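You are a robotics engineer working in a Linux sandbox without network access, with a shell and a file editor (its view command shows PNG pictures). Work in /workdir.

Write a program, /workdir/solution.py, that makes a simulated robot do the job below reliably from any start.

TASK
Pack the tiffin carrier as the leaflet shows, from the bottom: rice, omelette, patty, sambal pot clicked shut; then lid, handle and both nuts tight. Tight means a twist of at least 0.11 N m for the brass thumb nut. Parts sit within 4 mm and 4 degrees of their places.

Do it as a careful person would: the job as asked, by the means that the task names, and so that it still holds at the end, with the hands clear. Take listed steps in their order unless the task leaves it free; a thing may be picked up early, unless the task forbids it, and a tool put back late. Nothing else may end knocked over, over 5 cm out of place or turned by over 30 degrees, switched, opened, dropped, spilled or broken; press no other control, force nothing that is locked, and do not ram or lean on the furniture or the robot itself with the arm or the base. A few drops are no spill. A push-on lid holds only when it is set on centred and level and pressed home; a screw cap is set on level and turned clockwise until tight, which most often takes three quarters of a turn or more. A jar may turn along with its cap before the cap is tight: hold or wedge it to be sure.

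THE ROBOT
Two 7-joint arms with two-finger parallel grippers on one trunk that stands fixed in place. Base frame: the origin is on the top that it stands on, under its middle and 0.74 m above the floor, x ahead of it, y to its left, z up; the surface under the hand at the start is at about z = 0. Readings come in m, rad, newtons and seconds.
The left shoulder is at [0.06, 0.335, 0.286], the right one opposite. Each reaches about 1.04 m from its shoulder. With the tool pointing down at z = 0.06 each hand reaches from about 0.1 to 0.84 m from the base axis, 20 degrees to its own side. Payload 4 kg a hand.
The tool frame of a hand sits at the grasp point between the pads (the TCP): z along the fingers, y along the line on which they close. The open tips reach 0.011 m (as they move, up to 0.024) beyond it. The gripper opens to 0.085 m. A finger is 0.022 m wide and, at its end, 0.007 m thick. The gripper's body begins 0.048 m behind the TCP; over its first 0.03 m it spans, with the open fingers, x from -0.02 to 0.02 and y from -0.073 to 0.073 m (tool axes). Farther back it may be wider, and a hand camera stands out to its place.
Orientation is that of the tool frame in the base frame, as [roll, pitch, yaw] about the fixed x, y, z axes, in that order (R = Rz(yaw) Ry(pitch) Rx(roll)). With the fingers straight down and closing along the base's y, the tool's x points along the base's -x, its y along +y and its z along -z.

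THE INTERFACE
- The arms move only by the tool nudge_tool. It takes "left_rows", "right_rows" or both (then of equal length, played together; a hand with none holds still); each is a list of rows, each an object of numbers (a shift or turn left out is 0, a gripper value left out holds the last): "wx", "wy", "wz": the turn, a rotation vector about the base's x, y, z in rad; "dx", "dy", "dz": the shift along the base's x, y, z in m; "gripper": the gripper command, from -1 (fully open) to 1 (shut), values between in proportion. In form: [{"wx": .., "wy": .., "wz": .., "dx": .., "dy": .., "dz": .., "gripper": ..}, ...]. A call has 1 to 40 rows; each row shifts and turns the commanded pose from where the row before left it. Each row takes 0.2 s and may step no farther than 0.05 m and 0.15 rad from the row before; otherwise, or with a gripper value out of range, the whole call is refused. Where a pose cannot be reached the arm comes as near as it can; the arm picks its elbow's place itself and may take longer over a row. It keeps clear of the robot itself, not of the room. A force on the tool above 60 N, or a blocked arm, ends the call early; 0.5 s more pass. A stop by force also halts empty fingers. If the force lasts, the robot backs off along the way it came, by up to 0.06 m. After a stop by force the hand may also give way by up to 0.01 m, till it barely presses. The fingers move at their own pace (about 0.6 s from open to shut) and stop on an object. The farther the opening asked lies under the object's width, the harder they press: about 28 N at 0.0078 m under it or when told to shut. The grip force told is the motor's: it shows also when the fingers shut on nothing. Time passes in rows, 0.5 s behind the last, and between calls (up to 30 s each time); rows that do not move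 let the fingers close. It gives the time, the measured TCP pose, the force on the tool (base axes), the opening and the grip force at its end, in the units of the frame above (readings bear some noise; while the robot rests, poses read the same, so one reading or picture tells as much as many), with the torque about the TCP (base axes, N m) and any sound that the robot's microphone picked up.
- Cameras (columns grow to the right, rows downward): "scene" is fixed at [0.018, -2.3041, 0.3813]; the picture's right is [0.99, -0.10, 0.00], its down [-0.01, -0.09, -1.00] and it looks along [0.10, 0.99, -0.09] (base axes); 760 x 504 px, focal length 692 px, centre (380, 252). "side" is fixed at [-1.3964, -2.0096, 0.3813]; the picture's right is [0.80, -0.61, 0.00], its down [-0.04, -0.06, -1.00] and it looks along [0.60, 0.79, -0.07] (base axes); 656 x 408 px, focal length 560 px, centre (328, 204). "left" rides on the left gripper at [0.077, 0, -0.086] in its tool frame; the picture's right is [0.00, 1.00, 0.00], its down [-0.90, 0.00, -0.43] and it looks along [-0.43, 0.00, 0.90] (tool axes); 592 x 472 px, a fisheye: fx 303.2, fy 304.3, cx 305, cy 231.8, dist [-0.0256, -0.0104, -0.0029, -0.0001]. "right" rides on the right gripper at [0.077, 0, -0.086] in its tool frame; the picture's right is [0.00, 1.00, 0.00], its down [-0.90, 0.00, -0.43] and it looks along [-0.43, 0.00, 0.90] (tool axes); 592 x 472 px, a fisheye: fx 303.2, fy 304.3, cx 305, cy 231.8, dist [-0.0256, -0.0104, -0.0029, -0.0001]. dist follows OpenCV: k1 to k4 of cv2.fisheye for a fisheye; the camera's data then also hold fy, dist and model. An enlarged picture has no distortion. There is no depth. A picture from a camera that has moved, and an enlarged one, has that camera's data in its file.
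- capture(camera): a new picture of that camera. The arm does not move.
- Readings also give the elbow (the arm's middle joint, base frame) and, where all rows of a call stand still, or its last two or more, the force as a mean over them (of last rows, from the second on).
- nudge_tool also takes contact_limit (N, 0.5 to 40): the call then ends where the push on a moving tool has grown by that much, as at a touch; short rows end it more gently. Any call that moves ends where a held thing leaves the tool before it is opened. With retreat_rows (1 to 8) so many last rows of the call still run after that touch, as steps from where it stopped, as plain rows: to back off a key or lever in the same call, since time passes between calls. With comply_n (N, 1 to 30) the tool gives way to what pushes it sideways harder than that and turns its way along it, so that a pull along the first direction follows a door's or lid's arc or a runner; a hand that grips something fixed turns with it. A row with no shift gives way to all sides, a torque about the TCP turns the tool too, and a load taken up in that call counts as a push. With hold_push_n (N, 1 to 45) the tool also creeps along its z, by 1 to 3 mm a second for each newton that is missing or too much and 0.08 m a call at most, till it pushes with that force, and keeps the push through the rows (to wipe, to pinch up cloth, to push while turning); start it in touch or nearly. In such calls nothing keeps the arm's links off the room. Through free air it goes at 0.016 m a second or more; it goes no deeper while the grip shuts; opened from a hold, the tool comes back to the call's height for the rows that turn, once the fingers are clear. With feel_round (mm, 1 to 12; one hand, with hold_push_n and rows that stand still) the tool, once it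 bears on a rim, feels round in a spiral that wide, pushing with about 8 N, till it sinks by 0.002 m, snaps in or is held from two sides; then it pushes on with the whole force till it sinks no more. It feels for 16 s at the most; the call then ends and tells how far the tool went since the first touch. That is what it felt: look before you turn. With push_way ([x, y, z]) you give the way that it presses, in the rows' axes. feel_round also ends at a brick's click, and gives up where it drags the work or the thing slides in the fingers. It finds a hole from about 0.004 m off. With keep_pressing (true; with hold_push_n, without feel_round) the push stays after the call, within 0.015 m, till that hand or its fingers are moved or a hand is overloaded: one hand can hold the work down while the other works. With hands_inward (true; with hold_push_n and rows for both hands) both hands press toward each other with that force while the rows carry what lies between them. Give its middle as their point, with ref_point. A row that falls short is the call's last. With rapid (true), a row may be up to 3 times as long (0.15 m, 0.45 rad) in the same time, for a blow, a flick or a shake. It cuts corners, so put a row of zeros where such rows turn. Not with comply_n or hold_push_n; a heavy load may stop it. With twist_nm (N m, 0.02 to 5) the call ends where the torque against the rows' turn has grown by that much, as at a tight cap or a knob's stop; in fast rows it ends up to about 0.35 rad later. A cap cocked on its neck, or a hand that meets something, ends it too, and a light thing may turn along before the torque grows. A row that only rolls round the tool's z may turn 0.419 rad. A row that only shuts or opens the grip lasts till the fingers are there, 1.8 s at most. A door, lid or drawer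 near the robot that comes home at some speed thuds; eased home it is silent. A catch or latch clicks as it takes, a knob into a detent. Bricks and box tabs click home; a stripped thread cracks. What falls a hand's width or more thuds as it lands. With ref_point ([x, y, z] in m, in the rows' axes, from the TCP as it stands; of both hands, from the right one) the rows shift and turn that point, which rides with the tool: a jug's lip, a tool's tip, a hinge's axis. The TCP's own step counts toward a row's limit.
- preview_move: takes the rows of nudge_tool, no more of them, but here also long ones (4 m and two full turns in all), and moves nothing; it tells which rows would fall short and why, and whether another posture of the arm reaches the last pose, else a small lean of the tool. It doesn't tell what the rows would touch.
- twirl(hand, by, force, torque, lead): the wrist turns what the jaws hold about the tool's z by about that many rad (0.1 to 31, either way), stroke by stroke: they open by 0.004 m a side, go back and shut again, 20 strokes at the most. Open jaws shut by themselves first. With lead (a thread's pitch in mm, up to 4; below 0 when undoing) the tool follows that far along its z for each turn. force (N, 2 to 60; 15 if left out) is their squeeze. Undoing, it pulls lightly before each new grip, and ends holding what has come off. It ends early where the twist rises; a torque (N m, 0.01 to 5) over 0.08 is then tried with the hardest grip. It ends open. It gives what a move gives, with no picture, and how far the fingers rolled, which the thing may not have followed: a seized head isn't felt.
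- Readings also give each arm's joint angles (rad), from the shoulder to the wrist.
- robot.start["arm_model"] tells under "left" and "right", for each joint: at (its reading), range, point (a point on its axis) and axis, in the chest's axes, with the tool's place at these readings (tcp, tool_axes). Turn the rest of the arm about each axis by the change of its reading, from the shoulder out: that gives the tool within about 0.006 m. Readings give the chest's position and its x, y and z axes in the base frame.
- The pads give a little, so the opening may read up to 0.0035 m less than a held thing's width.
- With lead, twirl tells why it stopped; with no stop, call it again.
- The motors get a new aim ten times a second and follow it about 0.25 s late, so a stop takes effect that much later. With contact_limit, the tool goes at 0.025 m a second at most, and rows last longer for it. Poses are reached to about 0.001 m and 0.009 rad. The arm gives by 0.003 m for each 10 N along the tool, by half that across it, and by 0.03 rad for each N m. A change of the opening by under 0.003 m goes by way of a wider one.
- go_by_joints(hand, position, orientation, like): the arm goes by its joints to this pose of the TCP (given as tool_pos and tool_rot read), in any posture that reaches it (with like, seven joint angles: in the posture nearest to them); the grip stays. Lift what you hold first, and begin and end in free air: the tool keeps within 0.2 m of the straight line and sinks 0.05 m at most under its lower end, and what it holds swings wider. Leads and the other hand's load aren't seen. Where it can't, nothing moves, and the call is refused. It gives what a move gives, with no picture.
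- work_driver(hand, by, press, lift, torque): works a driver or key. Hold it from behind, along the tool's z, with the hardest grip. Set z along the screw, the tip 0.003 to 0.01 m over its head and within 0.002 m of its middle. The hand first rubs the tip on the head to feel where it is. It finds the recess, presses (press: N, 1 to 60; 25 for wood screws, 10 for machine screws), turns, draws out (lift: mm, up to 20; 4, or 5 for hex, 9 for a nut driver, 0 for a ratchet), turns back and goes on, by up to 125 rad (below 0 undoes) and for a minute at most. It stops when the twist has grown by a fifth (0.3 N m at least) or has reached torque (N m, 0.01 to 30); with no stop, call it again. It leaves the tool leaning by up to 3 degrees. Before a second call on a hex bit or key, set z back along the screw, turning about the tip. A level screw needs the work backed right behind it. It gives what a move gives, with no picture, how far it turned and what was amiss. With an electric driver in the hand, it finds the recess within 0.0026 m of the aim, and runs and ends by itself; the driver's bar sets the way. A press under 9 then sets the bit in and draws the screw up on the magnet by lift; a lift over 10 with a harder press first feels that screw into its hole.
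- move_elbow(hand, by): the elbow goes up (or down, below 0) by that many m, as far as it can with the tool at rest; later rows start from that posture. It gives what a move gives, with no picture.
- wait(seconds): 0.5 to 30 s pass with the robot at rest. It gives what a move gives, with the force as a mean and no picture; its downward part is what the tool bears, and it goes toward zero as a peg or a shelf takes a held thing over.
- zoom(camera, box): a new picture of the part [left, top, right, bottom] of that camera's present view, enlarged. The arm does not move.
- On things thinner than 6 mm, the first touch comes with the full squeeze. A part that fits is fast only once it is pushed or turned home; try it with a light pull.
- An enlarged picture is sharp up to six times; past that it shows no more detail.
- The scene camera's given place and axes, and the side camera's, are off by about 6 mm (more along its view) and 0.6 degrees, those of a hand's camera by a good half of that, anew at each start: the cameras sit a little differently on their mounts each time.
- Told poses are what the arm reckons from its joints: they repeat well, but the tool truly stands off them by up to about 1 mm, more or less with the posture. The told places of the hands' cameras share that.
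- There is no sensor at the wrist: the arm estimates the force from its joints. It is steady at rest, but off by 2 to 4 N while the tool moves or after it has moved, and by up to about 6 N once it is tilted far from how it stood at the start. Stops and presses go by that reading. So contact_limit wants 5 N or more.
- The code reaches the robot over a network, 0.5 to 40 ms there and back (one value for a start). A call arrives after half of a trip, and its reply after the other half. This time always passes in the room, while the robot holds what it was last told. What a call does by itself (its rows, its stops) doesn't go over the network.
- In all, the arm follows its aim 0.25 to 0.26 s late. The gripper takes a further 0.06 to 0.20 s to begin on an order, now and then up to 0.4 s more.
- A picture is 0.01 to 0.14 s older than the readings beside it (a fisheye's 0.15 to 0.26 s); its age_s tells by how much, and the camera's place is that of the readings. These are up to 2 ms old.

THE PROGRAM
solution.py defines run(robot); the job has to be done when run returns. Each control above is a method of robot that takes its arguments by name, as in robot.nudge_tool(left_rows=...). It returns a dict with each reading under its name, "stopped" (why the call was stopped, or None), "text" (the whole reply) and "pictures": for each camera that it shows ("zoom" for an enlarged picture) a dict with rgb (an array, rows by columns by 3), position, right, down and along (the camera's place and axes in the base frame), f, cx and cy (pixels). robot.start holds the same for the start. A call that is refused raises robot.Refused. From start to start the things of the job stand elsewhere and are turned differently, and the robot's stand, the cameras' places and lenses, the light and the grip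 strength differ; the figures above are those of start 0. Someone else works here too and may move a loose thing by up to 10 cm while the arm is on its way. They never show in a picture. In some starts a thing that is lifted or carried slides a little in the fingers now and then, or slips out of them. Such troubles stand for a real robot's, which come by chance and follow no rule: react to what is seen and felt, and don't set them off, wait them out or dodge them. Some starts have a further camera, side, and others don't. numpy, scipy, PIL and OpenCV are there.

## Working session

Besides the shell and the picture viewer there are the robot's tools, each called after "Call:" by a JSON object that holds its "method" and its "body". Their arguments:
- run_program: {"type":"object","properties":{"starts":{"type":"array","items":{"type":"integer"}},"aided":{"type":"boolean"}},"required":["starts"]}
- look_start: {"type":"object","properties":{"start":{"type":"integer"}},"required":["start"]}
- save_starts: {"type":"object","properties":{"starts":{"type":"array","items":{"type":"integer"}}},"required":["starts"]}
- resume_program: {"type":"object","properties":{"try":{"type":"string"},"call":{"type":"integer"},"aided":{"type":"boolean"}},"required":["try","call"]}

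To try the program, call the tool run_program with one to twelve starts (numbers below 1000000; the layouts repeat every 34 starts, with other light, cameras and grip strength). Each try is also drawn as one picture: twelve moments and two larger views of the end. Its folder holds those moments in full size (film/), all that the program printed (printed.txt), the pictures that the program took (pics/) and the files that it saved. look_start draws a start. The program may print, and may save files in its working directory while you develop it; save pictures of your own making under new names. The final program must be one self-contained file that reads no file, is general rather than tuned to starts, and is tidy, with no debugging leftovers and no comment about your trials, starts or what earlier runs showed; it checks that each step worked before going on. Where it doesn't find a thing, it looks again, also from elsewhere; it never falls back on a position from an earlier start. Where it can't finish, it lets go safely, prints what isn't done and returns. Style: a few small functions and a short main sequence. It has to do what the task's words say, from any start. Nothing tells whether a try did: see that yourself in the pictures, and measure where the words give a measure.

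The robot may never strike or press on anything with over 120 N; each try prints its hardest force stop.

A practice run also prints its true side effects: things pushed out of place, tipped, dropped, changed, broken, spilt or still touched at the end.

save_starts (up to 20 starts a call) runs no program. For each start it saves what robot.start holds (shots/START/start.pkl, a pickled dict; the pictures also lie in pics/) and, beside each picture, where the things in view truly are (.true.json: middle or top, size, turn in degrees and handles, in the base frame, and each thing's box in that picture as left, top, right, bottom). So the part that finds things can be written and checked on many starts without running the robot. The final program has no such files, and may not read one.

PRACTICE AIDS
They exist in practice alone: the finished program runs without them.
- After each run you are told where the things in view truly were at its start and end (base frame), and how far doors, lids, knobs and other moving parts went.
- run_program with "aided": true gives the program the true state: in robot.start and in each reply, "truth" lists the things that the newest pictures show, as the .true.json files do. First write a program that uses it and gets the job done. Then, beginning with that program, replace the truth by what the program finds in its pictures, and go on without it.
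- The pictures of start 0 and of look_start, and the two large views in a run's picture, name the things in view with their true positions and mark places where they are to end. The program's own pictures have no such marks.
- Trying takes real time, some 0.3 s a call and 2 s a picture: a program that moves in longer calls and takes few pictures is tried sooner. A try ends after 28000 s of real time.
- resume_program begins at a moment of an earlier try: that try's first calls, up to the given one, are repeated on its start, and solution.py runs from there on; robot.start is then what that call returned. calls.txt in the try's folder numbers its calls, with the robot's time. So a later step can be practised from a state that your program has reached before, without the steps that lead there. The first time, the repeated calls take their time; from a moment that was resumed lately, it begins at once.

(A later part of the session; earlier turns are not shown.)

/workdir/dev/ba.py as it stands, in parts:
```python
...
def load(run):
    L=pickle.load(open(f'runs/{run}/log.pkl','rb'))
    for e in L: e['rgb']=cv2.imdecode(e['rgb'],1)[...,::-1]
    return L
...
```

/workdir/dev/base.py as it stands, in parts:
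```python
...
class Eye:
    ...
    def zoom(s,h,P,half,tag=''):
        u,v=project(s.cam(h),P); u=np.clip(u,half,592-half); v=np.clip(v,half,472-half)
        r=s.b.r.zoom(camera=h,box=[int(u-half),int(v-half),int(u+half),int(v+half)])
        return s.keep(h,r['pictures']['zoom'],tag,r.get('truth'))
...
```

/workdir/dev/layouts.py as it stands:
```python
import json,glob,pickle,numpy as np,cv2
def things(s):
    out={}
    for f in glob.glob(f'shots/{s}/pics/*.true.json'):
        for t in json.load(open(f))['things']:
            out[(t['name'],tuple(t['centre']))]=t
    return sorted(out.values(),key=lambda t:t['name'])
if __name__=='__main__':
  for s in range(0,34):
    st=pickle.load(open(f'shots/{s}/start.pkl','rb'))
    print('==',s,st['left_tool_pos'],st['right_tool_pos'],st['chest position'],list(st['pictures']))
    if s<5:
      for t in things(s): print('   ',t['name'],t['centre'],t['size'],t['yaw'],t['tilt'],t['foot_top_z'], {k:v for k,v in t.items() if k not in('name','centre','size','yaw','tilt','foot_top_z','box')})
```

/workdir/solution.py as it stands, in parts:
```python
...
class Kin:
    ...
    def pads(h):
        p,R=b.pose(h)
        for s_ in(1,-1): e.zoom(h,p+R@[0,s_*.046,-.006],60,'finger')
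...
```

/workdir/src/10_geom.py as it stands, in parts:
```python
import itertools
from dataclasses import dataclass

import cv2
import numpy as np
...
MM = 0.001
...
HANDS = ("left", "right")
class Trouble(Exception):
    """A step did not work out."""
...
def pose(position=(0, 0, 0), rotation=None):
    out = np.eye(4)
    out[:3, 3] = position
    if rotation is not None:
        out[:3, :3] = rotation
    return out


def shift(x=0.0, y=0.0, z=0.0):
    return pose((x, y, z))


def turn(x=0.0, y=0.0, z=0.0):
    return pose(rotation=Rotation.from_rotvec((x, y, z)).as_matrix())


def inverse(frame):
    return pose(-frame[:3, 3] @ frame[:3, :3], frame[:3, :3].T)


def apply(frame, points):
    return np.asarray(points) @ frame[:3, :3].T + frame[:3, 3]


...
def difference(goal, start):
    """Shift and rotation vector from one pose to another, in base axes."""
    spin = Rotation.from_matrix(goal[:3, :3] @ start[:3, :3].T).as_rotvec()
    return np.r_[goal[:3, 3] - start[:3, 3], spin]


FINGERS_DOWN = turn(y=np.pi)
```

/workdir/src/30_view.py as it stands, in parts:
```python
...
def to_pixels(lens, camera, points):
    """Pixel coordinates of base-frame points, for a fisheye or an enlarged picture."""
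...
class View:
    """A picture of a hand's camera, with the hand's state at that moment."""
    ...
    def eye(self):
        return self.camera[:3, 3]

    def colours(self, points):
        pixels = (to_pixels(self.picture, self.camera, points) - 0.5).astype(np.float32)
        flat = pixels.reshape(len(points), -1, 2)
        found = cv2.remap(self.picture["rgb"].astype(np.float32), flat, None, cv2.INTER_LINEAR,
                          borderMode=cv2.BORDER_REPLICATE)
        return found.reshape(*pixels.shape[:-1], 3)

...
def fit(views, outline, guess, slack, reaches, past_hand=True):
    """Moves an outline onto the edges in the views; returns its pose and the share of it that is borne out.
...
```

View /workdir/dev/a.png

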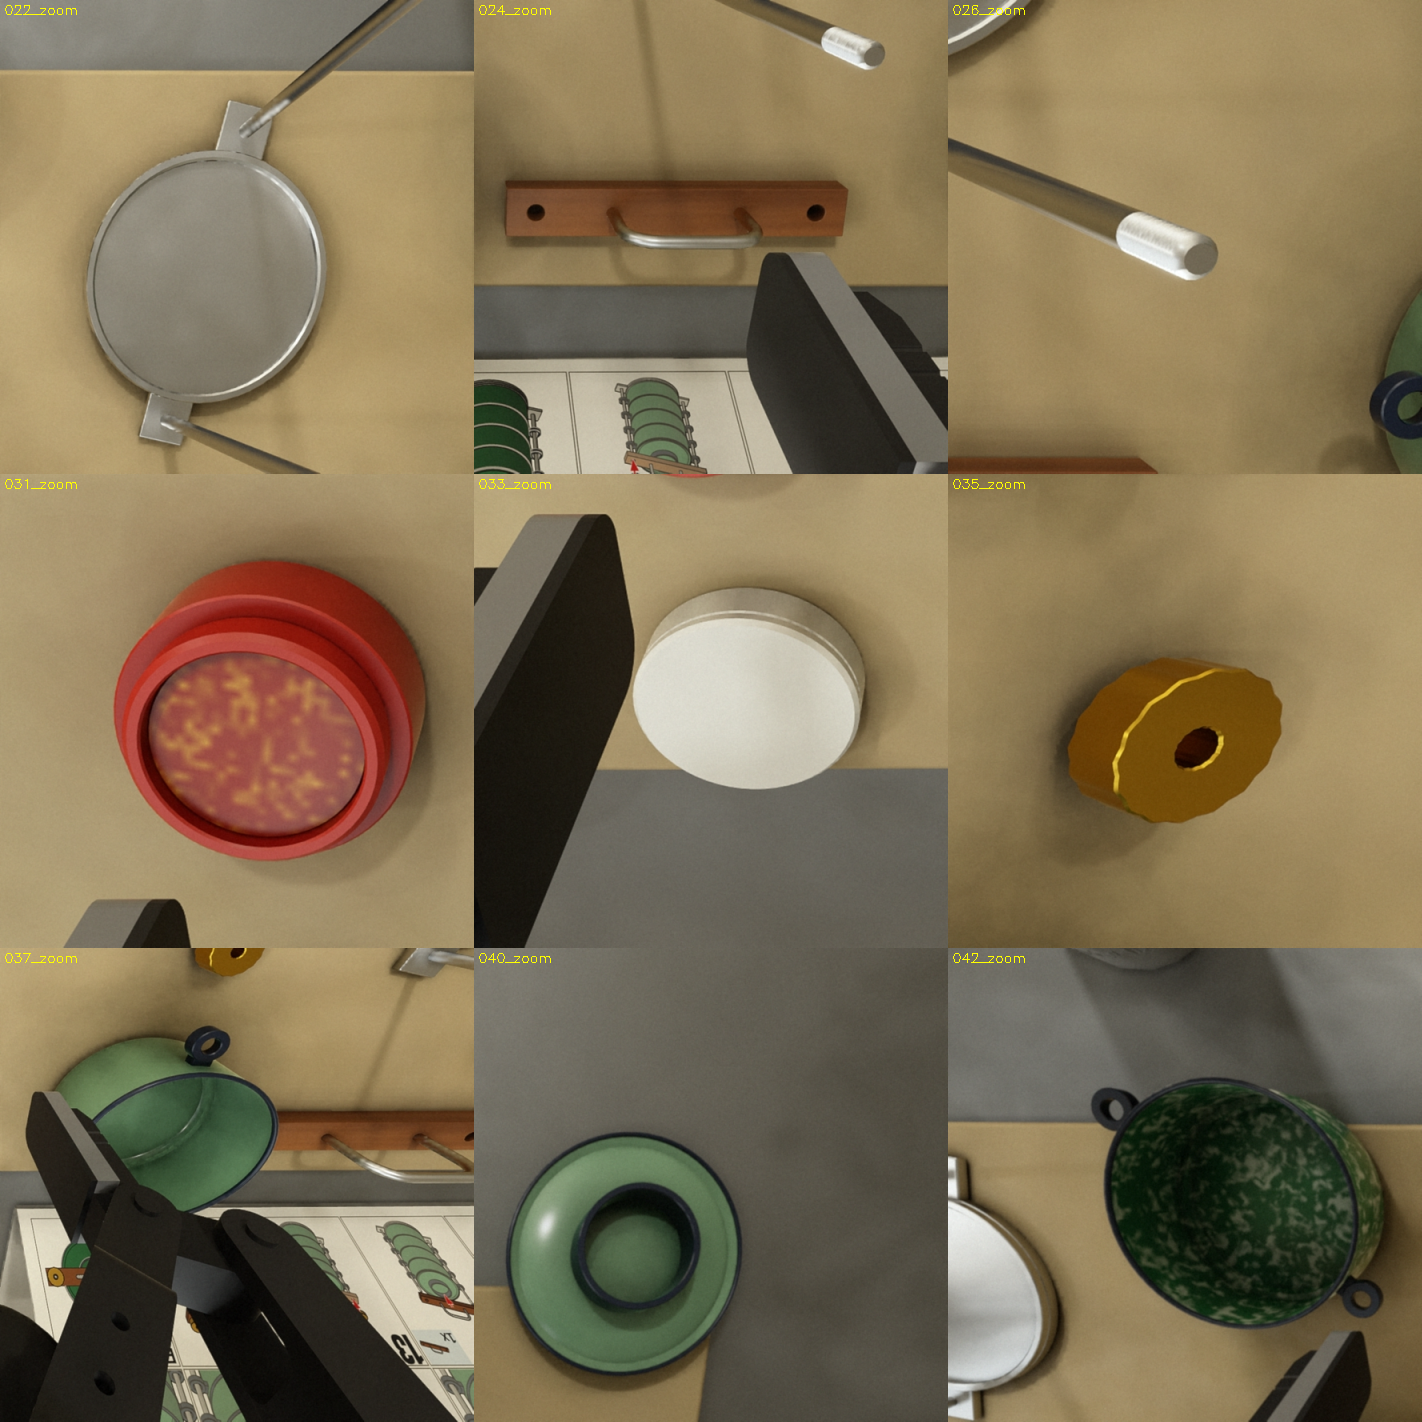

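View /workdir/start0/pics/000_right.png

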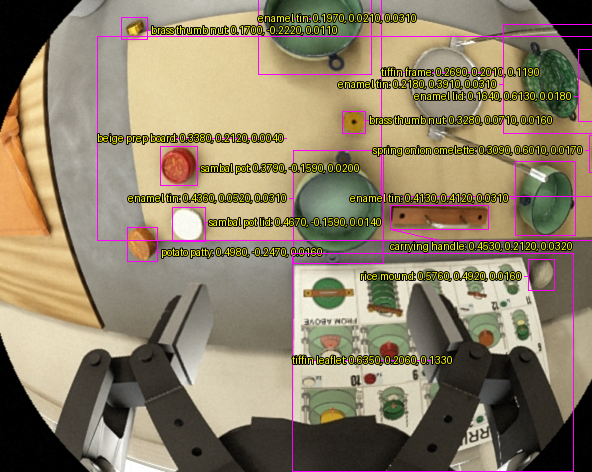

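```bash
cd /workdir && python -c "
import pickle,numpy as np
np.set_printoptions(precision=3,suppress=True,linewidth=200)
for s in (0,13):
  st=pickle.load(open(f'shots/{s}/start.pkl','rb'))
  print(st['chest position'],st['chest axes'])
  for h in('left','right'):
    m=st['arm_model'][h]
    print(h,m['at'],m['range'],m['tcp'],m['tool_axes'])
    print(np.c_[np.array(m['point']),np.array(m['axis'])])
print(st.keys())
"; head -c 1500 runs/005_start27/calls.txt; cat runs/005_start27/out.txt | head -40; python dev/layouts.py | head -18
```

```text
[0.0001, -0.0001, 0.2859] [[1.0, 0.0004, 0.0], [-0.0004, 1.0, 0.0], [0.0, 0.0, 1.0]]
left [0.06178, 0.2611, 0.5894, 1.72386, -0.15533, 1.20253, -2.57541] [[-3.05433, 3.05433], [-2.19911, 2.19911], [-3.05433, 3.05433], [0.03491, 2.53073], [-3.05433, 3.05433], [-2.04204, 2.04204], [-3.05433, 3.05433]] [0.4232, 0.4814, -0.0178] [[-1.0, -0.0018, -0.0011], [-0.0018, 1.0, -0.0004], [0.0011, -0.0004, -1.0]]
[[ 0.06   0.33  -0.128  0.     0.    -1.   ]
 [ 0.06   0.335  0.     0.062  0.998  0.   ]
 [ 0.115  0.338  0.203  0.258 -0.016  0.966]
 [ 0.172  0.33   0.406 -0.485  0.863  0.143]
 [ 0.339  0.429  0.33   0.787  0.502 -0.359]
 [ 0.423  0.482  0.292 -0.538  0.843 -0.001]
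 [ 0.423  0.481  0.124  0.001 -0.    -1.   ]]
right [0.82903, 0.38275, 0.00908, 1.37794, -0.00349, 1.37916, 2.32181] [[-3.05433, 3.05433], [-2.19911, 2.19911], [-3.05433, 3.05433], [0.03491, 2.53073], [-3.05433, 3.05433], [-2.04204, 2.04204], [-3.05433, 3.05433]] [0.3762, 0.0129, 0.0214] [[-1.0, -0.0001, -0.0011], [-0.0001, 1.0, 0.0012], [0.0011, 0.0012, -1.0]]
[[ 0.06  -0.33  -0.128  0.     0.     1.   ]
 [ 0.064 -0.334  0.    -0.737  0.676  0.   ]
 [ 0.122 -0.28   0.195 -0.252 -0.275 -0.928]
 [ 0.17  -0.218  0.39  -0.732  0.682 -0.003]
 [ 0.305 -0.064  0.351 -0.67  -0.718  0.189]
 [ 0.376  0.012  0.331 -0.731  0.682  0.   ]
 [ 0.376  0.013  0.164 -0.001 -0.001  1.   ]]
[-0.0001, -0.0, 0.2859] [[1.0, 0.0004, 0.0], [-0.0004, 1.0, 0.0], [0.0, 0.0, 1.0]]
left [-0.72972, 0.5873, -1.31109, 1.67377, 0.58207, 1.34163, 2.46091] [[-3.05433, 3.05433], [-2.19911, 2.19911], [-3.05433, 3.05433], [0.03491, 2.53073], [-3.05433, 3.05433], [-2.04204, 2.04204], [-3.05433, 3.05433]] [0.4582, 0.292, -0.0238] [[-1.0, -0.0002, 0.0002], [-0.0002, 1.0, -0.0001], [-0.0002, -0.0001, -1.0]]
[[ 0.06   0.33  -0.128  0.     0.    -1.   ]
 [ 0.056  0.334  0.    -0.667  0.745  0.   ]
 [ 0.139  0.416  0.175  0.413  0.369  0.832]
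 [ 0.223  0.49   0.354  0.428  0.728 -0.536]
 [ 0.378  0.357  0.31   0.757 -0.613 -0.227]
 [ 0.458  0.292  0.286  0.629  0.777 -0.   ]
 [ 0.458  0.292  0.118 -0.    -0.    -1.   ]]
right [0.47857, 0.22148, -0.26494, 1.48161, 0.05794, 1.44583, 2.39808] [[-3.05433, 3.05433], [-2.19911, 2.19911], [-3.05433, 3.05433], [0.03491, 2.53073], [-3.05433, 3.05433], [-2.04204, 2.04204], [-3.05433, 3.05433]] [0.3681, -0.0767, 0.0627] [[-1.0, -0.001, -0.0001], [-0.001, 1.0, 0.0003], [0.0001, 0.0003, -1.0]]
[[ 0.06  -0.33  -0.128  0.     0.     1.   ]
 [ 0.062 -0.335  0.    -0.461  0.888  0.   ]
 [ 0.106 -0.319  0.205 -0.195 -0.101 -0.976]
 [ 0.143 -0.293  0.411 -0.671  0.739  0.058]
 [ 0.291 -0.148  0.385 -0.73  -0.672  0.124]
 [ 0.368 -0.077  0.372 -0.678  0.735  0.   ]
 [ 0.368 -0.077  0.205 -0.    -0.     1.   ]]
dict_keys(['stopped', 'text', 't', 'left_tool_pos', 'left_tool_rot', 'left_wrist_force', 'left_torque', 'left_width', 'left_grip_force', 'left_joint angles', 'left_elbow', 'right_tool_pos', 'right_tool_rot', 'right_wrist_force', 'right_torque', 'right_width', 'right_grip_force', 'right_joint angles', 'right_elbow', 'chest position', 'chest axes', 'pictures', 'arm_model'])
1 3.1 s go_by_joints
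2 18.2 s go_by_joints
3 18.2 s zoom
4 23.4 s go_by_joints
5 23.4 s zoom
6 29.5 s go_by_joints
7 31.0 s wait
8 31.7 s nudge_tool
9 32.4 s nudge_tool
10 33.1 s nudge_tool
11 33.8 s nudge_tool
12 34.5 s nudge_tool
13 35.2 s nudge_tool
14 35.9 s nudge_tool
15 36.6 s nudge_tool
16 37.4 s nudge_tool
17 38.1 s nudge_tool
18 38.8 s nudge_tool
19 51.8 s go_by_joints
20 53.3 s wait
21 54.0 s nudge_tool
22 54.8 s nudge_tool
23 55.5 s nudge_tool
24 56.2 s nudge_tool
25 56.9 s nudge_tool
26 57.6 s nudge_tool
27 58.3 s nudge_tool
28 59.0 s nudge_tool
29 59.7 s nudge_tool
30 60.4 s nudge_tool
31 61.1 s nudge_tool
32 66.7 s go_by_joints
33 68.2 s wait
34 69.0 s nudge_tool
35 69.7 s nudge_tool
36 70.4 s nudge_tool
37 71.1 s nudge_tool
38 71.8 s nudge_tool
39 72.5 s nudge_tool
40 73.2 s nudge_tool
41 73.9 s nudge_tool
42 74.6 s nudge_tool
43 75.3 s nudge_tool
44 76.0 s nudge_tool
45 85.5 s go_by_joints
46 88.4 s go_by_joints
47 89.4 s wait
48 89.4 s zoom
49 102.5 s go_by_joints
50 103.5 s wait
51 103.5 s zoom
52 110.9 s go_by_joints
53 111.9 s wait
54 111.9 s zoom
55 115.0 s go_by_joints
56 121.9 s go_by_joints
57 124.5 s go_by_joints
58 125.5 s wait
59 125.5 s zoom
60 138.5 s go_by_joints
61 139.6 s wait
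62 139.6 s zoom
63 146.9 s go_by_joints
64 147.9 s wait
65 148.0 s zoom
66 150.7 s go_by_joints
67 157.8 s go_by_joints
68 160.9 s go_by_joints
69 161.9 s wait
70 161.9 s zoom
71 174.8 s go_by_joints
72 175.8 s wait
73 175.8 s zoom
74 183.2 s go_by_joints
75 184.2 s wait
J left 3.1 s q [-0.88  0.15  0.    1.55 -0.    1.44 -2.26] [ 0.05  0.    0.06 -0.   -0.01  0.    0.01] err [-0.2 -0.7  0.1  1.6 -3.  -1.6] None
['t: 3.1']
J right 15.1 s q [-0.4   0.02  0.    1.77 -0.    1.36 -2.74] [ 0.17 -0.    0.17  0.   -0.01  0.    0.01] err [ 0.    0.8  -0.4  -3.59  2.    1.59] None
J right 5.2 s q [-0.4   0.02  0.    1.77 -0.    1.36 -1.17] [ 0.16 -0.    0.16  0.   -0.    0.    0.  ] err [-0.1  -0.5   0.3  -2.   -1.59  2.41] None
J right 6.1 s q [ 0.88  0.29  0.    1.53 -0.    1.32 -3.02] [ 0.01 -0.    0.01  0.   -0.   -0.    0.  ] err [ 0.6  -0.3   0.5   1.94  3.02 -1.59] None
 wait [ 0.4  -0.1   0.3   1.94  3.02 -1.59]
 fix [-0.7  -0.3   0.2   1.94  3.02 -1.59]
 fix [ 0.3   0.2  -0.9  -6.35 -6.13  7.4 ]
 fix [ 0.4   0.    0.2   1.94  3.02 -1.59]
 fix [ 0.3   0.1   0.2   1.94  3.02 -1.59]
 zero [ 0.3   0.    0.2   1.94  3.02 -1.59]
 +x [-0.6   0.7  -0.2   2.28 -5.72 -3.58]
 +x [ 0.1   0.4  -0.1   2.28 -5.72 -3.58]
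 +x [-0.4   0.    0.2   2.28 -5.72 -3.58]
 -z [-0.5   0.1   0.3   2.28 -5.72 -3.58] [0.6, 0.3, -0.2] None
 -z [-0.4  -0.1   0.4   2.28 -5.72 -3.58] [1.3, 1.1, 0.6] None
 -z [-0.5  -0.1   0.2   2.28 -5.72 -3.58] [0.6, 0.3, 0.9] None
J right 13.0 s q [ 0.86  0.14  0.    1.63 -0.    1.37  1.28] [-0.01 -0.   -0.01  0.    0.   -0.   -0.  ] err [ 0.3   0.5   0.   -0.22  0.34 -2.41] None
 wait [ 0.3   0.5   0.1  -0.22  0.34 -2.41]
 fix [-0.5  -0.7   0.3  -0.22  0.34 -2.41]
 fix [ 0.3   0.1  -0.4  -0.22  0.34  6.59]
 fix [ 0.3   0.   -0.1  -0.32  0.5  -1.41]
 fix [ 0.3   0.   -0.1  -0.32  0.5  -1.41]
 zero [ 0.3   0.   -0.1  -0.32  0.5  -1.41]
 +x [-0.5  -0.1  -0.3  -0.32  0.5  -1.41]
 +x [ 0.1  -0.2  -0.3  -0.32  0.5  -1.41]
 +x [-0.6  -0.3   0.   -0.32  0.5  -1.41]
 -z [-0.5  -0.5   0.1  -0.32  0.5  -1.41] [0.2, 0.7, 0.5] None
 -z [-0.7   0.5   0.3  -0.32  0.5   0.59] [0.4, -0.3, 0.5] None
 -z [-0.3   0.2   0.   -0.32  0.5  -1.41] [1.1, -0.3, 0.9] None
J right 5.6 s q [ 1.06  0.45  0.    1.3  -0.    1.39 -0.42] [ 0.01  0.    0.02 -0.   -0.01  0.    0.  ] err [ 0.3  -0.2   0.    0.87 -1.85  0.59] None
 wait [ 0.2  -0.1  -0.1   0.87 -1.85  0.59]
 fix [ 0.2  -0.1  -0.1   0.87 -1.85  0.59]
 fix [-0.9   0.    0.6   0.87 -1.85  0.59]
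 fix [ 0.2   0.   -0.3   0.69  6.75  1.6 ]
 fix [ 0.    0.1  -0.2  -7.27 -2.97 -7.41]
 zero [ 0.1   0.1  -0.4  -7.27 -2.97 -7.41]
 +x [ 0.6   0.1  -0.3  -7.27 -2.97 -7.41]
 +x [ 0.   -0.1  -0.1  -7.27 -2.97 -7.41]
 +x [ 0.7  -0.2   0.   -7.27 -2.97 -7.41]
== 0 [0.4232, 0.4813, 0.268] [0.3762, 0.013, 0.3071] [0.0001, -0.0001, 0.2859] ['scene', 'right', 'left', 'side']
    beige prep board [0.338, 0.212, 0.004] [0.9, 0.32, 0.008] -90.0 0 [0.0, 0.008] {}
    brass thumb nut [0.328, 0.071, 0.016] [0.026, 0.025, 0.016] 11.0 0 [0.008, 0.024] {}
    brass thumb nut [0.17, -0.222, 0.011] [0.026, 0.025, 0.016] 154.0 50 [-0.006, 0.029] {}
    carrying handle [0.453, 0.212, 0.032] [0.16, 0.024, 0.049] -90.0 0 [0.008, 0.057] {}
    enamel lid [0.164, 0.613, 0.018] [0.111, 0.111, 0.023] 166.0 8 [-0.002, 0.038] {}
    enamel tin [0.218, 0.391, 0.031] [0.15, 0.11, 0.046] -130.0 0 [0.008, 0.054] {}
    enamel tin [0.413, 0.412, 0.031] [0.15, 0.11, 0.046] -90.0 0 [0.008, 0.054] {}
    enamel tin [0.197, 0.021, 0.031] [0.15, 0.11, 0.046] -157.0 0 [0.008, 0.054] {}
    enamel tin [0.436, 0.052, 0.031] [0.15, 0.11, 0.046] 176.0 0 [0.008, 0.054] {}
    potato patty [0.498, -0.247, 0.016] [0.052, 0.052, 0.021] 80.0 16 [-0.002, 0.035] {}
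    rice mound [0.576, 0.492, 0.016] [0.058, 0.058, 0.031] -128.0 0 [0.0, 0.031] {}
    sambal pot [0.379, -0.159, 0.02] [0.048, 0.048, 0.024] 79.0 0 [0.008, 0.032] {}
    sambal pot lid [0.467, -0.159, 0.014] [0.048, 0.048, 0.011] -34.0 0 [0.008, 0.019] {}
    spring onion omelette [0.309, 0.601, 0.017] [0.056, 0.056, 0.017] 137.0 0 [0.008, 0.025] {}
    tiffin frame [0.269, 0.201, 0.119] [0.154, 0.112, 0.222] -12.0 0 [0.008, 0.23] {}
    tiffin leaflet [0.635, 0.206, 0.133] [0.42, 0.193, 0.265] -90.0 0 [0.0, 0.265] {}
== 1 [0.4068, 0.4637, 0.3348] [0.3761, 0.0039, 0.3599] [0.0, 0.0, 0.2858] ['scene', 'right', 'left', 'side']Exception ignored on flushing sys.stdout:
BrokenPipeError: [Errno 32] Broken pipe
```

```bash
cd /workdir && cat > src/40_arm.py <<'EOF'


# ---------------------------------------------------------------- one arm

UPPER_ARM, FOREARM, WRIST = 0.4208, 0.3143, 0.31
TRAVEL_HEIGHT = 0.33
GRAIN = np.repeat([MM, np.radians(0.5)], 3)


def camera_pose(picture):
    axes = np.stack([picture["right"], picture["down"], picture["along"]], axis=1)
    return pose(picture["position"], Rotation.from_matrix(axes).as_matrix())


class Arm:
    def __init__(self, robot, hand):
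        self.robot, self.hand, self.readings = robot, hand, robot.start
        self.side = 1 if hand == "left" else -1
        model = robot.start["arm_model"][hand]
        self.shoulder = np.add(robot.start["chest position"], model["point"][1])
        self.limits = np.array(model["range"]) + (0.06, -0.06)
        self.lens = robot.start["pictures"][hand]
        self.mount = self.told_mount = inverse(self.tool) @ camera_pose(self.lens)

    def reading(self, name):
        return self.readings[f"{self.hand}_{name}"]

    @property
    def tool(self):
        return pose(self.reading("tool_pos"), Rotation.from_euler("xyz", self.reading("tool_rot")).as_matrix())

    @property
    def width(self):
        return self.reading("width")

    def act(self, control, **arguments):
        """Runs a control that gives readings; returns why it was stopped, if it was."""
        self.readings = getattr(self.robot, control)(**arguments)
        return self.readings["stopped"]

    def posture(self, goal):
        """Joint angles for a tool pose with the elbow straight up, or None if there are none."""
        wrist = apply(goal, (0, 0, -WRIST)) - self.shoulder
        span, bearing = np.linalg.norm(wrist), np.arctan2(wrist[1], wrist[0])
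        if not 0.26 < span < 0.70:
            return None
        bend = np.arccos((span ** 2 - UPPER_ARM ** 2 - FOREARM ** 2) / (2 * UPPER_ARM * FOREARM))
        lift = np.arccos(wrist[2] / span) - np.arcsin(FOREARM * np.sin(bend) / span)
        rest = (inverse(turn(z=bearing) @ turn(y=lift + bend)) @ goal @ turn(z=np.pi))[:3, :3]
        swivel, pitch, roll = Rotation.from_matrix(rest).as_euler("ZYZ")
        joints = np.array([-self.side * bearing, lift, 0, bend, self.side * swivel, pitch, self.side * roll])
        return joints if np.all((joints > self.limits[:, 0]) & (joints < self.limits[:, 1])) else None

    def swing(self, goal):
        """Goes by the joints; for free air only."""
        joints = self.posture(goal)
        if joints is None:
            raise Trouble(f"the {self.hand} arm does not reach there")
        angles = Rotation.from_matrix(goal[:3, :3]).as_euler("xyz")
        if self.act("go_by_joints", hand=self.hand, position=goal[:3, 3].tolist(), orientation=angles.tolist(),
                    like=joints.tolist()):
            raise Trouble(f"the {self.hand} arm was stopped on its way")

    def nudge(self, step, count=1, width=None, rest=0, **options):
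        row = dict(zip(("dx", "dy", "dz", "wx", "wy", "wz"), (np.asarray(step) / count).tolist()))
        if width is not None:
            row["gripper"] = float(np.clip(1 - 2 * width / OPEN, -1, 1))
        return self.act("nudge_tool", **{f"{self.hand}_rows": [row] * count + [{"dx": 0.0}] * rest}, **options)

    def move(self, goal, pace=0.03, **options):
        """Goes in a straight line, by pace metres a row."""
        step = difference(goal, self.tool)
        count = np.ceil(max(np.linalg.norm(step[:3]) / pace, np.linalg.norm(step[3:]) / 0.1, 1))
        return self.nudge(step, int(min(count, 38)), **options)

    def settle(self, goal):
        """Takes out what is left of the distance to a pose, in the arm's smallest steps."""
        for _ in range(3):
            steps = np.fix(difference(goal, self.tool) / GRAIN + 0.4 * np.sign(difference(goal, self.tool)))
            if not steps.any():
                return
            self.nudge(steps * GRAIN, rest=1)

    def set_grip(self, width):
        self.nudge(np.zeros(6), width=width, rest=2)

    def look(self, point=None, radius=None):
        """A view of the hand's camera: all of it, or enlarged round a ball of this radius."""
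        camera = self.tool @ self.mount
        if point is None:
            picture = self.robot.capture(camera=self.hand)["pictures"][self.hand]
            return View(picture, camera, self.tool, self.width)
        size = np.array(self.lens["rgb"].shape[1::-1])
        half = np.clip(self.lens["f"] * radius / np.linalg.norm(point - camera[:3, 3]), 30, 230)
        middle = np.clip(to_pixels(self.lens, camera, point), half + 1, size - half - 1)
        box = np.r_[middle - half, middle + half].astype(int).tolist()
        picture = self.robot.zoom(camera=self.hand, box=box)["pictures"]["zoom"]
        aimed = inverse(self.tool @ self.told_mount) @ camera_pose(picture)
        return View(picture, camera @ pose(rotation=aimed[:3, :3]), self.tool, self.width)
EOF
cat dev/ba.py | head -60; cat dev/padfit.py | head -50; cat runs/005_start27/pics/057_zoom.json
```

```text
import sys; sys.path.insert(0,'dev')
from base import *
from scipy.optimize import least_squares
def load(run):
    L=pickle.load(open(f'runs/{run}/log.pkl','rb'))
    for e in L: e['rgb']=cv2.imdecode(e['rgb'],1)[...,::-1]
    return L
def axes(pic): return np.stack([pic['right'],pic['down'],pic['along']],1)
def rays_cam(pic,uv):
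    uv=np.asarray(uv,float)
    x=(uv[...,0]-pic['cx'])/pic['f']; y=(uv[...,1]-pic['cy'])/pic.get('fy',pic['f'])
    if 'dist' in pic:
        td=np.hypot(x,y)+1e-12; t=td.copy(); k=pic['dist']
        for _ in range(10): t=td/(1+k[0]*t**2+k[1]*t**4+k[2]*t**6+k[3]*t**8)
        return np.stack([np.sin(t)*x/td,np.sin(t)*y/td,np.cos(t)],-1)
    d=np.stack([x,y,np.ones_like(x)],-1); return d/np.linalg.norm(d,axis=-1,keepdims=True)
def fixed(pic,d):
    A=axes(pic); U,_,V=np.linalg.svd(A); A=U@V
    q=dict(pic); q['position']=pic['position']+A@d[:3]; A=A@Rot.from_rotvec(d[3:6]).as_matrix()
    q['right'],q['down'],q['along']=A.T; return q
def ba(pics,verbose=True):
    sift=cv2.SIFT_create(1500); F=[]
    Lc=[t for p in pics for t in p['truth'] if t['name']=='tiffin leaflet'][0]['centre']
    for p in pics:
        k,d=sift.detectAndCompute(cv2.cvtColor(p['rgb'],cv2.COLOR_RGB2GRAY),None)
        F.append((rays_cam(p,np.array([q.pt for q in k])-0.25+OFF),d))
    pairs=[]
    for i in range(len(pics)):
        for j in range(i):
            if np.linalg.norm(pics[i]['position']-pics[j]['position'])<0.03: continue
            m=[a for a,b in cv2.BFMatcher().knnMatch(F[i][1],F[j][1],k=2) if a.distance<0.7*b.distance]
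            if len(m)>10: pairs.append((i,j,F[i][0][[a.queryIdx for a in m]],F[j][0][[a.trainIdx for a in m]]))
    def res(x):
        P=[fixed(p,x[:6]) for p in pics]; out=[]
        n=np.array([-1,x[6],x[7]]); 
        for i,j,a,b in pairs:
            pts=[]
            for p,r in((P[i],a),(P[j],b)):
                r=r@axes(p).T; t=((np.array(Lc)+[x[8],0,0]-p['position'])@n)/(r@n); pts.append(p['position']+t[:,None]*r)
            out.append(pts[0]-pts[1])
        return np.vstack(out)*1000
    x=np.r_[np.zeros(7),0.55,-0.02]
    for sc,thr in((5,30),(1,5),(.5,2.5)):
        r=np.linalg.norm(res(x),axis=1); ok=r<thr
        s=least_squares(lambda x:res(x)[ok].ravel(),x,loss='soft_l1',f_scale=sc,x_scale=1e-3); x=s.x
    r=res(x)[ok]
    if verbose: print(len(pics),len(pairs),ok.sum(),'rms',r.std(0).round(2),'d mm',(x[:3]*1e3).round(2),'deg',np.degrees(x[3:6]).round(3),x[6:].round(4))
    return x
OFF=0.5
if __name__=='__main__':
  for run in('004_start4','004_start13','004_start19'):
    L=load(run)
    for h in('left','right'):
        for OFF in(0,0.5):
          for kind in(0,1):
            print(run,h,OFF,'wide' if kind else 'zoom',end=' ')
            ba([p for p in L if p['hand']==h and p['tag']=='cal' and ('dist' in p)==kind])
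import sys; sys.path.insert(0,'dev')
from ba import *
from scipy.ndimage import gaussian_filter1d
cal=pickle.load(open('dev/cal.pkl','rb'))
unit=lambda v:v/np.linalg.norm(v,axis=-1,keepdims=True)
def seg(a,b,n):
    a,b=np.array(a,float),np.array(b,float); return a+np.linspace(0,1,n)[:,None]*(b-a),np.tile(unit(b-a),(n,1))
def pad(g,s,w):
    hx,y0,y1,y2,zb,zt,zc=g; y0,y1,y2=[s*(w*500+y) for y in(y0,y1,y2)]
    S=[seg([hx,y1,zb+2],[hx,y1,zb+30],10),seg([hx,y2,zb+2],[hx,y2,zb+22],10),seg([hx,y1+s,zb],[hx,y2-s,zb],6),
       seg([-hx,y0,zb+2],[-hx,y0,zb+30],10),seg([-7,y0,zt],[7,y0,zt],6),seg([-9,y0,zb],[9,y0,zb],6),seg([hx,y1+s,zc],[hx,y2-s,zc],6)]
    return np.vstack([a for a,b in S])/1000,np.vstack([b for a,b in S]),np.concatenate([[i]*len(a) for i,(a,b) in enumerate(S)])
def meas(p,P,Tn,width):
    m=unit(np.cross(P-p['position'],Tn)); s=np.linspace(-2,2,81)*width
    Q=P[:,None,None]+s[None,:,None,None]*m[:,None,None]+np.array([-1,0,1])[:,None]*Tn[:,None,None]*3e-4
    uv=(project(p,Q)-.5).astype(np.float32).reshape(len(P),-1,2)
    pr=cv2.remap(p['rgb'].astype(np.float32),uv[...,0],uv[...,1],cv2.INTER_LINEAR).reshape(len(P),81,3,3).mean(2)
    e=np.linalg.norm(gaussian_filter1d(pr,max(2,1e-4/(s[1]-s[0])),axis=1,order=1,mode='nearest'),axis=2)
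    k=(np.sqrt(e)*np.exp(-.5*(s/width)**2))[:,1:-1].argmax(1)+1; i=np.arange(len(P))
    for _ in range(6): k=np.clip(k+(e[i,k+1]>e[i,k])-(e[i,k-1]>e[i,k]).astype(int),1,79)
    a,b,c=e[i,k-1],e[i,k],e[i,k+1]; off=s[k]+np.clip(.5*(a-c)/(a-2*b+c-1e-9),-1,1)*(s[1]-s[0])
    return uv.reshape(len(P),81,3,2)[:,40,1],rays_cam(p,project(p,P+off[:,None]*m)),b
data={k:[p for p in load(k[0]) if p['tag']=='finger' and p['hand']==k[1]][1:3] for k in cal}
keys=list(cal); g=np.array([11,0,1.3,6.4,-26.5,11,7.8]); x=np.r_[g,np.concatenate([cal[k]*1e3 for k in keys])]
def world(p,P,Tn): t,R=p['tool']; return P@R.T+t,Tn@R.T
for width in(1.5e-3,1e-3,.6e-3,.4e-3,.3e-3,.3e-3):
    M={}
    for i,k in enumerate(keys):
        for s,p in zip((1,-1),data[k]):
            P,Tn,idx=pad(x[:7],s,0.0852); M[k,s]=meas(fixed(p,x[7+6*i:13+6*i]/1e3),*world(p,P,Tn),width)
    def res(x,full=False):
        out=[];pri=[(x[0]-11)*1]
        for i,k in enumerate(keys):
            d=x[7+6*i:13+6*i]
            for s,p in zip((1,-1),data[k]):
                q=fixed(p,d/1e3); P,Tn=world(p,*pad(x[:7],s,0.0852)[:2]); r=M[k,s][1]@axes(q).T
                out.append(np.sum((P-q['position'])*unit(np.cross(r,Tn)),1)*1e3)
            pri+=list((d-cal[k]*1e3)*[.05,.05,.05,.02,.02,.02])
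        return np.array(out) if full else np.r_[np.concatenate(out),pri]
    x=least_squares(res,x,loss='cauchy',f_scale=width*150).x
np.set_printoptions(precision=3,suppress=True,linewidth=200)
print(x[:7]); R=res(x,True)
for i,k in enumerate(keys):
    d=x[7+6*i:13+6*i]; print(k,d[:3],np.degrees(d[3:]/1e3),'diff',d[:3]-cal[k][:3]*1e3,np.degrees(d[3:]/1e3-cal[k][3:]))
for r in R: print(np.array([np.median(r[idx==j]) for j in range(7)]),np.array([np.std(r[idx==j]) for j in range(7)]))
{"position": [0.2503, -0.1761, 0.1851], "right": [-0.0018, 1.0, -0.0065], "down": [0.9022, 0.0044, 0.4315], "along": [0.4315, -0.005, -0.9022], "f": 1437.1, "cx": 295.8, "cy": 395.0, "age_s": 0.185}
```

```bash
cd /workdir && python - <<'EOF'
import re
s=open('src/40_arm.py').read()
s=s.replace('''        self.mount = self.told_mount = inverse(self.tool) @ camera_pose(self.lens)
''','''        self.mount = inverse(self.tool) @ camera_pose(self.lens)
''')
s=s.replace('''        aimed = inverse(self.tool @ self.told_mount) @ camera_pose(picture)
        return View(picture, camera @ pose(rotation=aimed[:3, :3]), self.tool, self.width)
''','''        return View(picture, camera, self.tool, self.width)

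    def calibrate(self):
        """Finds the camera's true place on the hand from the open finger pads."""
        views = [self.look(apply(self.tool, (0, side * 0.046, -0.006)), 0.03) for side in (1, -1)]
        guesses = [self.tool @ pose(self.mount[:3, :3] @ offset * MM)
                   for offset in itertools.product((-4, 0, 4), (-4, 0, 4), (-7, 0, 7))]
        place, score = max((fit(views, pad_outline, guess, (6, 6, 6, 1.5, 1.5, 1.5),
                                (3, 2, 1.5, 1, 0.6, 0.4, 0.3, 0.3), past_hand=False) for guess in guesses),
                           key=lambda result: result[1])
        if score < 0.5:
            raise Trouble(f"the {self.hand} camera does not show its fingers")
        self.mount = inverse(place) @ self.tool @ self.mount
''')
open('src/40_arm.py','w').write(s)
s=open('src/30_view.py').read()
s=s.replace('''        found = cv2.remap(self.picture["rgb"].astype(np.float32), flat, None, cv2.INTER_LINEAR,
                          borderMode=cv2.BORDER_REPLICATE)
''','''        found = cv2.remap(self.rgb, flat, None, cv2.INTER_LINEAR, borderMode=cv2.BORDER_REPLICATE)
''')
s=s.replace('''    def colours(self''','''    @cached_property
    def rgb(self):
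        return self.picture["rgb"].astype(np.float32)

    def colours(self''')
open('src/30_view.py','w').write(s)
s=open('src/10_geom.py').read()
s=s.replace("from dataclasses import dataclass\n","from dataclasses import dataclass\nfrom functools import cached_property\n")
open('src/10_geom.py','w').write(s)
EOF
cat > dev/harness.py <<'EOF'

# ======== development harness
import pickle, sys, time, traceback
np.set_printoptions(precision=2,suppress=True,linewidth=200)
class Spy:
    def __init__(s,robot):
        s.r=robot; s.start=robot.start; s.Refused=robot.Refused; s.log=[]; s.truth={}; s.last=robot.start; s.n=0
        s.keep('start',{},robot.start)
    def keep(s,name,k,r):
        e={a:b for a,b in r.items() if a!='pictures'}
        e['pictures']={c:dict(p,rgb=cv2.imencode('.png',p['rgb'][...,::-1])[1]) for c,p in (r.get('pictures') or {}).items()}
        s.log.append((name,k,e)); s.seen=r.get('truth') or getattr(s,'seen',None)
        if 'left_tool_pos' in r: s.last=r
    def __getattr__(s,name):
        f=getattr(s.r,name)
        def g(**k):
            try: r=f(**k)
            except s.Refused as e:
                s.log.append((name,k,{'refused':str(e)})); raise
            s.n+=1; s.keep(name,k,r); return r
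        return g
    def save(s): pickle.dump(s.log,open('spy.pkl','wb'))
def D(x,y,z,yaw=0,pitch=0): return pose((x,y,z))@turn(z=yaw)@turn(y=pitch)@FINGERS_DOWN
def tpose(t):
    return pose(np.array(t['centre'])-[0,0,t['size'][2]/2])@turn(z=np.radians(t['yaw']))
def state(a,tag=''):
    r=a.readings; h=a.hand
    print(f"[{a.robot.n} {r['t']:.0f}s] {tag} {h} p",a.tool[:3,3]*1e3,'w %.1f g %.1f'%(a.width*1e3,a.reading('grip_force')),'F',a.reading('wrist_force'),'T',a.reading('torque'),r['stopped'] or '',
      [l for l in r['text'].split('\n') if not l.startswith(('left_','right_','chest','t:','left joints allow','right joints allow','truth'))][:4] or '',flush=True)
def wrap(main):
    def run(robot):
        spy=Spy(robot); out=open('out.txt','w'); old=sys.stdout; sys.stdout=out; t0=time.time()
        try: main(spy)
        except Exception: traceback.print_exc(file=out); traceback.print_exc(file=old,limit=-2)
        print('real %.0f s, robot %.0f s, calls %d, cpu %.0f'%(time.time()-t0,spy.last['t'],spy.n,time.process_time()),file=old)
        sys.stdout=old; out.close(); spy.save()
    return run
EOF
cat > dev/build.sh <<'EOF'
#!/bin/bash
# build.sh experiment.py : src + harness + experiment
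cd /workdir; cat src/*.py dev/harness.py "$@" > solution.py; python -m py_compile solution.py && wc -l solution.py
EOF
chmod +x dev/build.sh
cat > dev/ex4.py <<'EOF'
def main(robot):
    A={h:Arm(robot,h) for h in HANDS}; views=[]
    for a in A.values():
        m=a.mount; a.calibrate(); d=difference(inverse(m)@a.mount,np.eye(4)); print(a.hand,d[:3]*1e3,np.degrees(d[3:]))
    T=robot.start['truth']; get=lambda n,i=0:[t for t in T if t['name']==n][i]
    def shots(a,t,tag,targets,dist,yaws=(0,1.6,-1.6,3.1),offs=((.02,0),(.05,.05),(.05,-.05),(.0,0))):
        c=np.mean([p for p,r in targets],0); first=True
        for yaw,(ox,oy) in zip(yaws,offs):
            G=D(c[0],c[1],dist,yaw)@shift(-ox,oy)
            if a.posture(G) is None: print('skip',tag,yaw); continue
            H=G.copy(); H[2,3]=max(.3,dist)
            if a.posture(H) is None: print('skipH',tag,yaw); continue
            try:
                a.swing(H); a.move(G,.04); a.act('wait',seconds=.5)
            except robot.Refused as e: print('refused',e); continue
            for p,r in targets:
                v=a.look(np.array(p),r); views.append((tag,t,dict(v.picture,rgb=cv2.imencode('.png',v.picture['rgb'][...,::-1])[1]),v.camera,v.tool,v.width,a.hand,a.mount))
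            a.move(H,.05); state(a,tag)
    def simple(a,n,r,dist,i=0,**k):
        t=get(n,i); shots(a,t,n,[(t['centre'],r)],dist,**k)
    L,R=A['left'],A['right']
    L.swing(D(.35,.62,.33,-1))
    t=get('enamel tin',3); e=apply(tpose(t),[[.064,0,.04],[-.064,0,.04]])
    shots(R,t,'enamel tin',[(t['centre'],.085),(e[0],.022),(e[1],.022)],.14)
    t=get('tiffin frame'); e=apply(tpose(t),[[.066,0,.215],[-.066,0,.215]])
    shots(R,t,'tiffin frame',[(np.array(t['centre'])-[0,0,.11],.09),(e[0],.02),(e[1],.02)],.285)
    t=get('carrying handle'); shots(R,t,'carrying handle',[(t['centre'],.095)],.28,yaws=(0,1.3,-1.3))
    simple(R,'sambal pot',.035,.09); simple(R,'sambal pot lid',.035,.09); simple(R,'brass thumb nut',.02,.09)
    simple(R,'potato patty',.037,.09)
    R.swing(D(.35,-.55,.33,0))
    simple(L,'enamel lid',.07,.12); simple(L,'spring onion omelette',.04,.09); simple(L,'rice mound',.04,.1,yaws=(0,1.3,.6))
    pickle.dump(views,open('views.pkl','wb'))
run=wrap(main)
EOF
dev/build.sh dev/ex4.py; python - <<'EOF'
import sys; sys.path.insert(0,'dev')
from layouts import *
for s in range(34):
    T=things(s); b=T[0]
    print(s,b['centre'][:2],' '.join(f"{t['name'][-8:]}:{t['tilt']}" for t in T if t['tilt']>1), [t['centre'][:2] for t in T if t['name']=='tiffin frame'])
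EOF
```

```text
442 solution.py
0 [0.338, 0.212] humb nut:50 amel lid:8 to patty:16 [[0.269, 0.201]]
1 [0.338, 0.212] amel lid:8 amel tin:5 mbal pot:18 omelette:12 [[0.279, 0.22]]
2 [0.338, 0.112] amel lid:8 amel tin:6 omelette:19 [[0.353, 0.087]]
3 [0.338, 0.112] amel tin:8 ce mound:12 [[0.323, 0.112]]
4 [0.338, 0.012] amel tin:5 amel tin:6 to patty:20 ce mound:11 [[0.247, 0.039]]
5 [0.332, 0.005] amel lid:8 amel tin:9  pot lid:11 [[0.342, 0.029]]
6 [0.338, 0.012] to patty:12 mbal pot:16 [[0.307, 0.025]]
7 [0.286, -0.047] omelette:14 [[0.161, -0.061]]
8 [0.338, 0.012]  [[0.247, -0.004]]
9 [0.338, 0.012] humb nut:90 amel tin:7 to patty:17 ce mound:14  pot lid:13 [[0.323, 0.012]]
10 [0.338, -0.088] amel tin:9  pot lid:17 [[0.313, -0.075]]
11 [0.338, -0.188] amel lid:7 [[0.265, -0.159]]
12 [0.338, 0.212] amel lid:8 mbal pot:15 [[0.323, 0.212]]
13 [0.338, 0.012]  [[0.28, 0.066]]
14 [0.341, 0.074] amel tin:6 ce mound:13 [[0.288, 0.121]]
15 [0.338, -0.188] amel tin:8 [[0.323, -0.188]]Traceback (most recent call last):
  File "<stdin>", line 5, in <module>
  File "<stdin>", line 5, in <genexpr>
KeyError: 'tilt'
```

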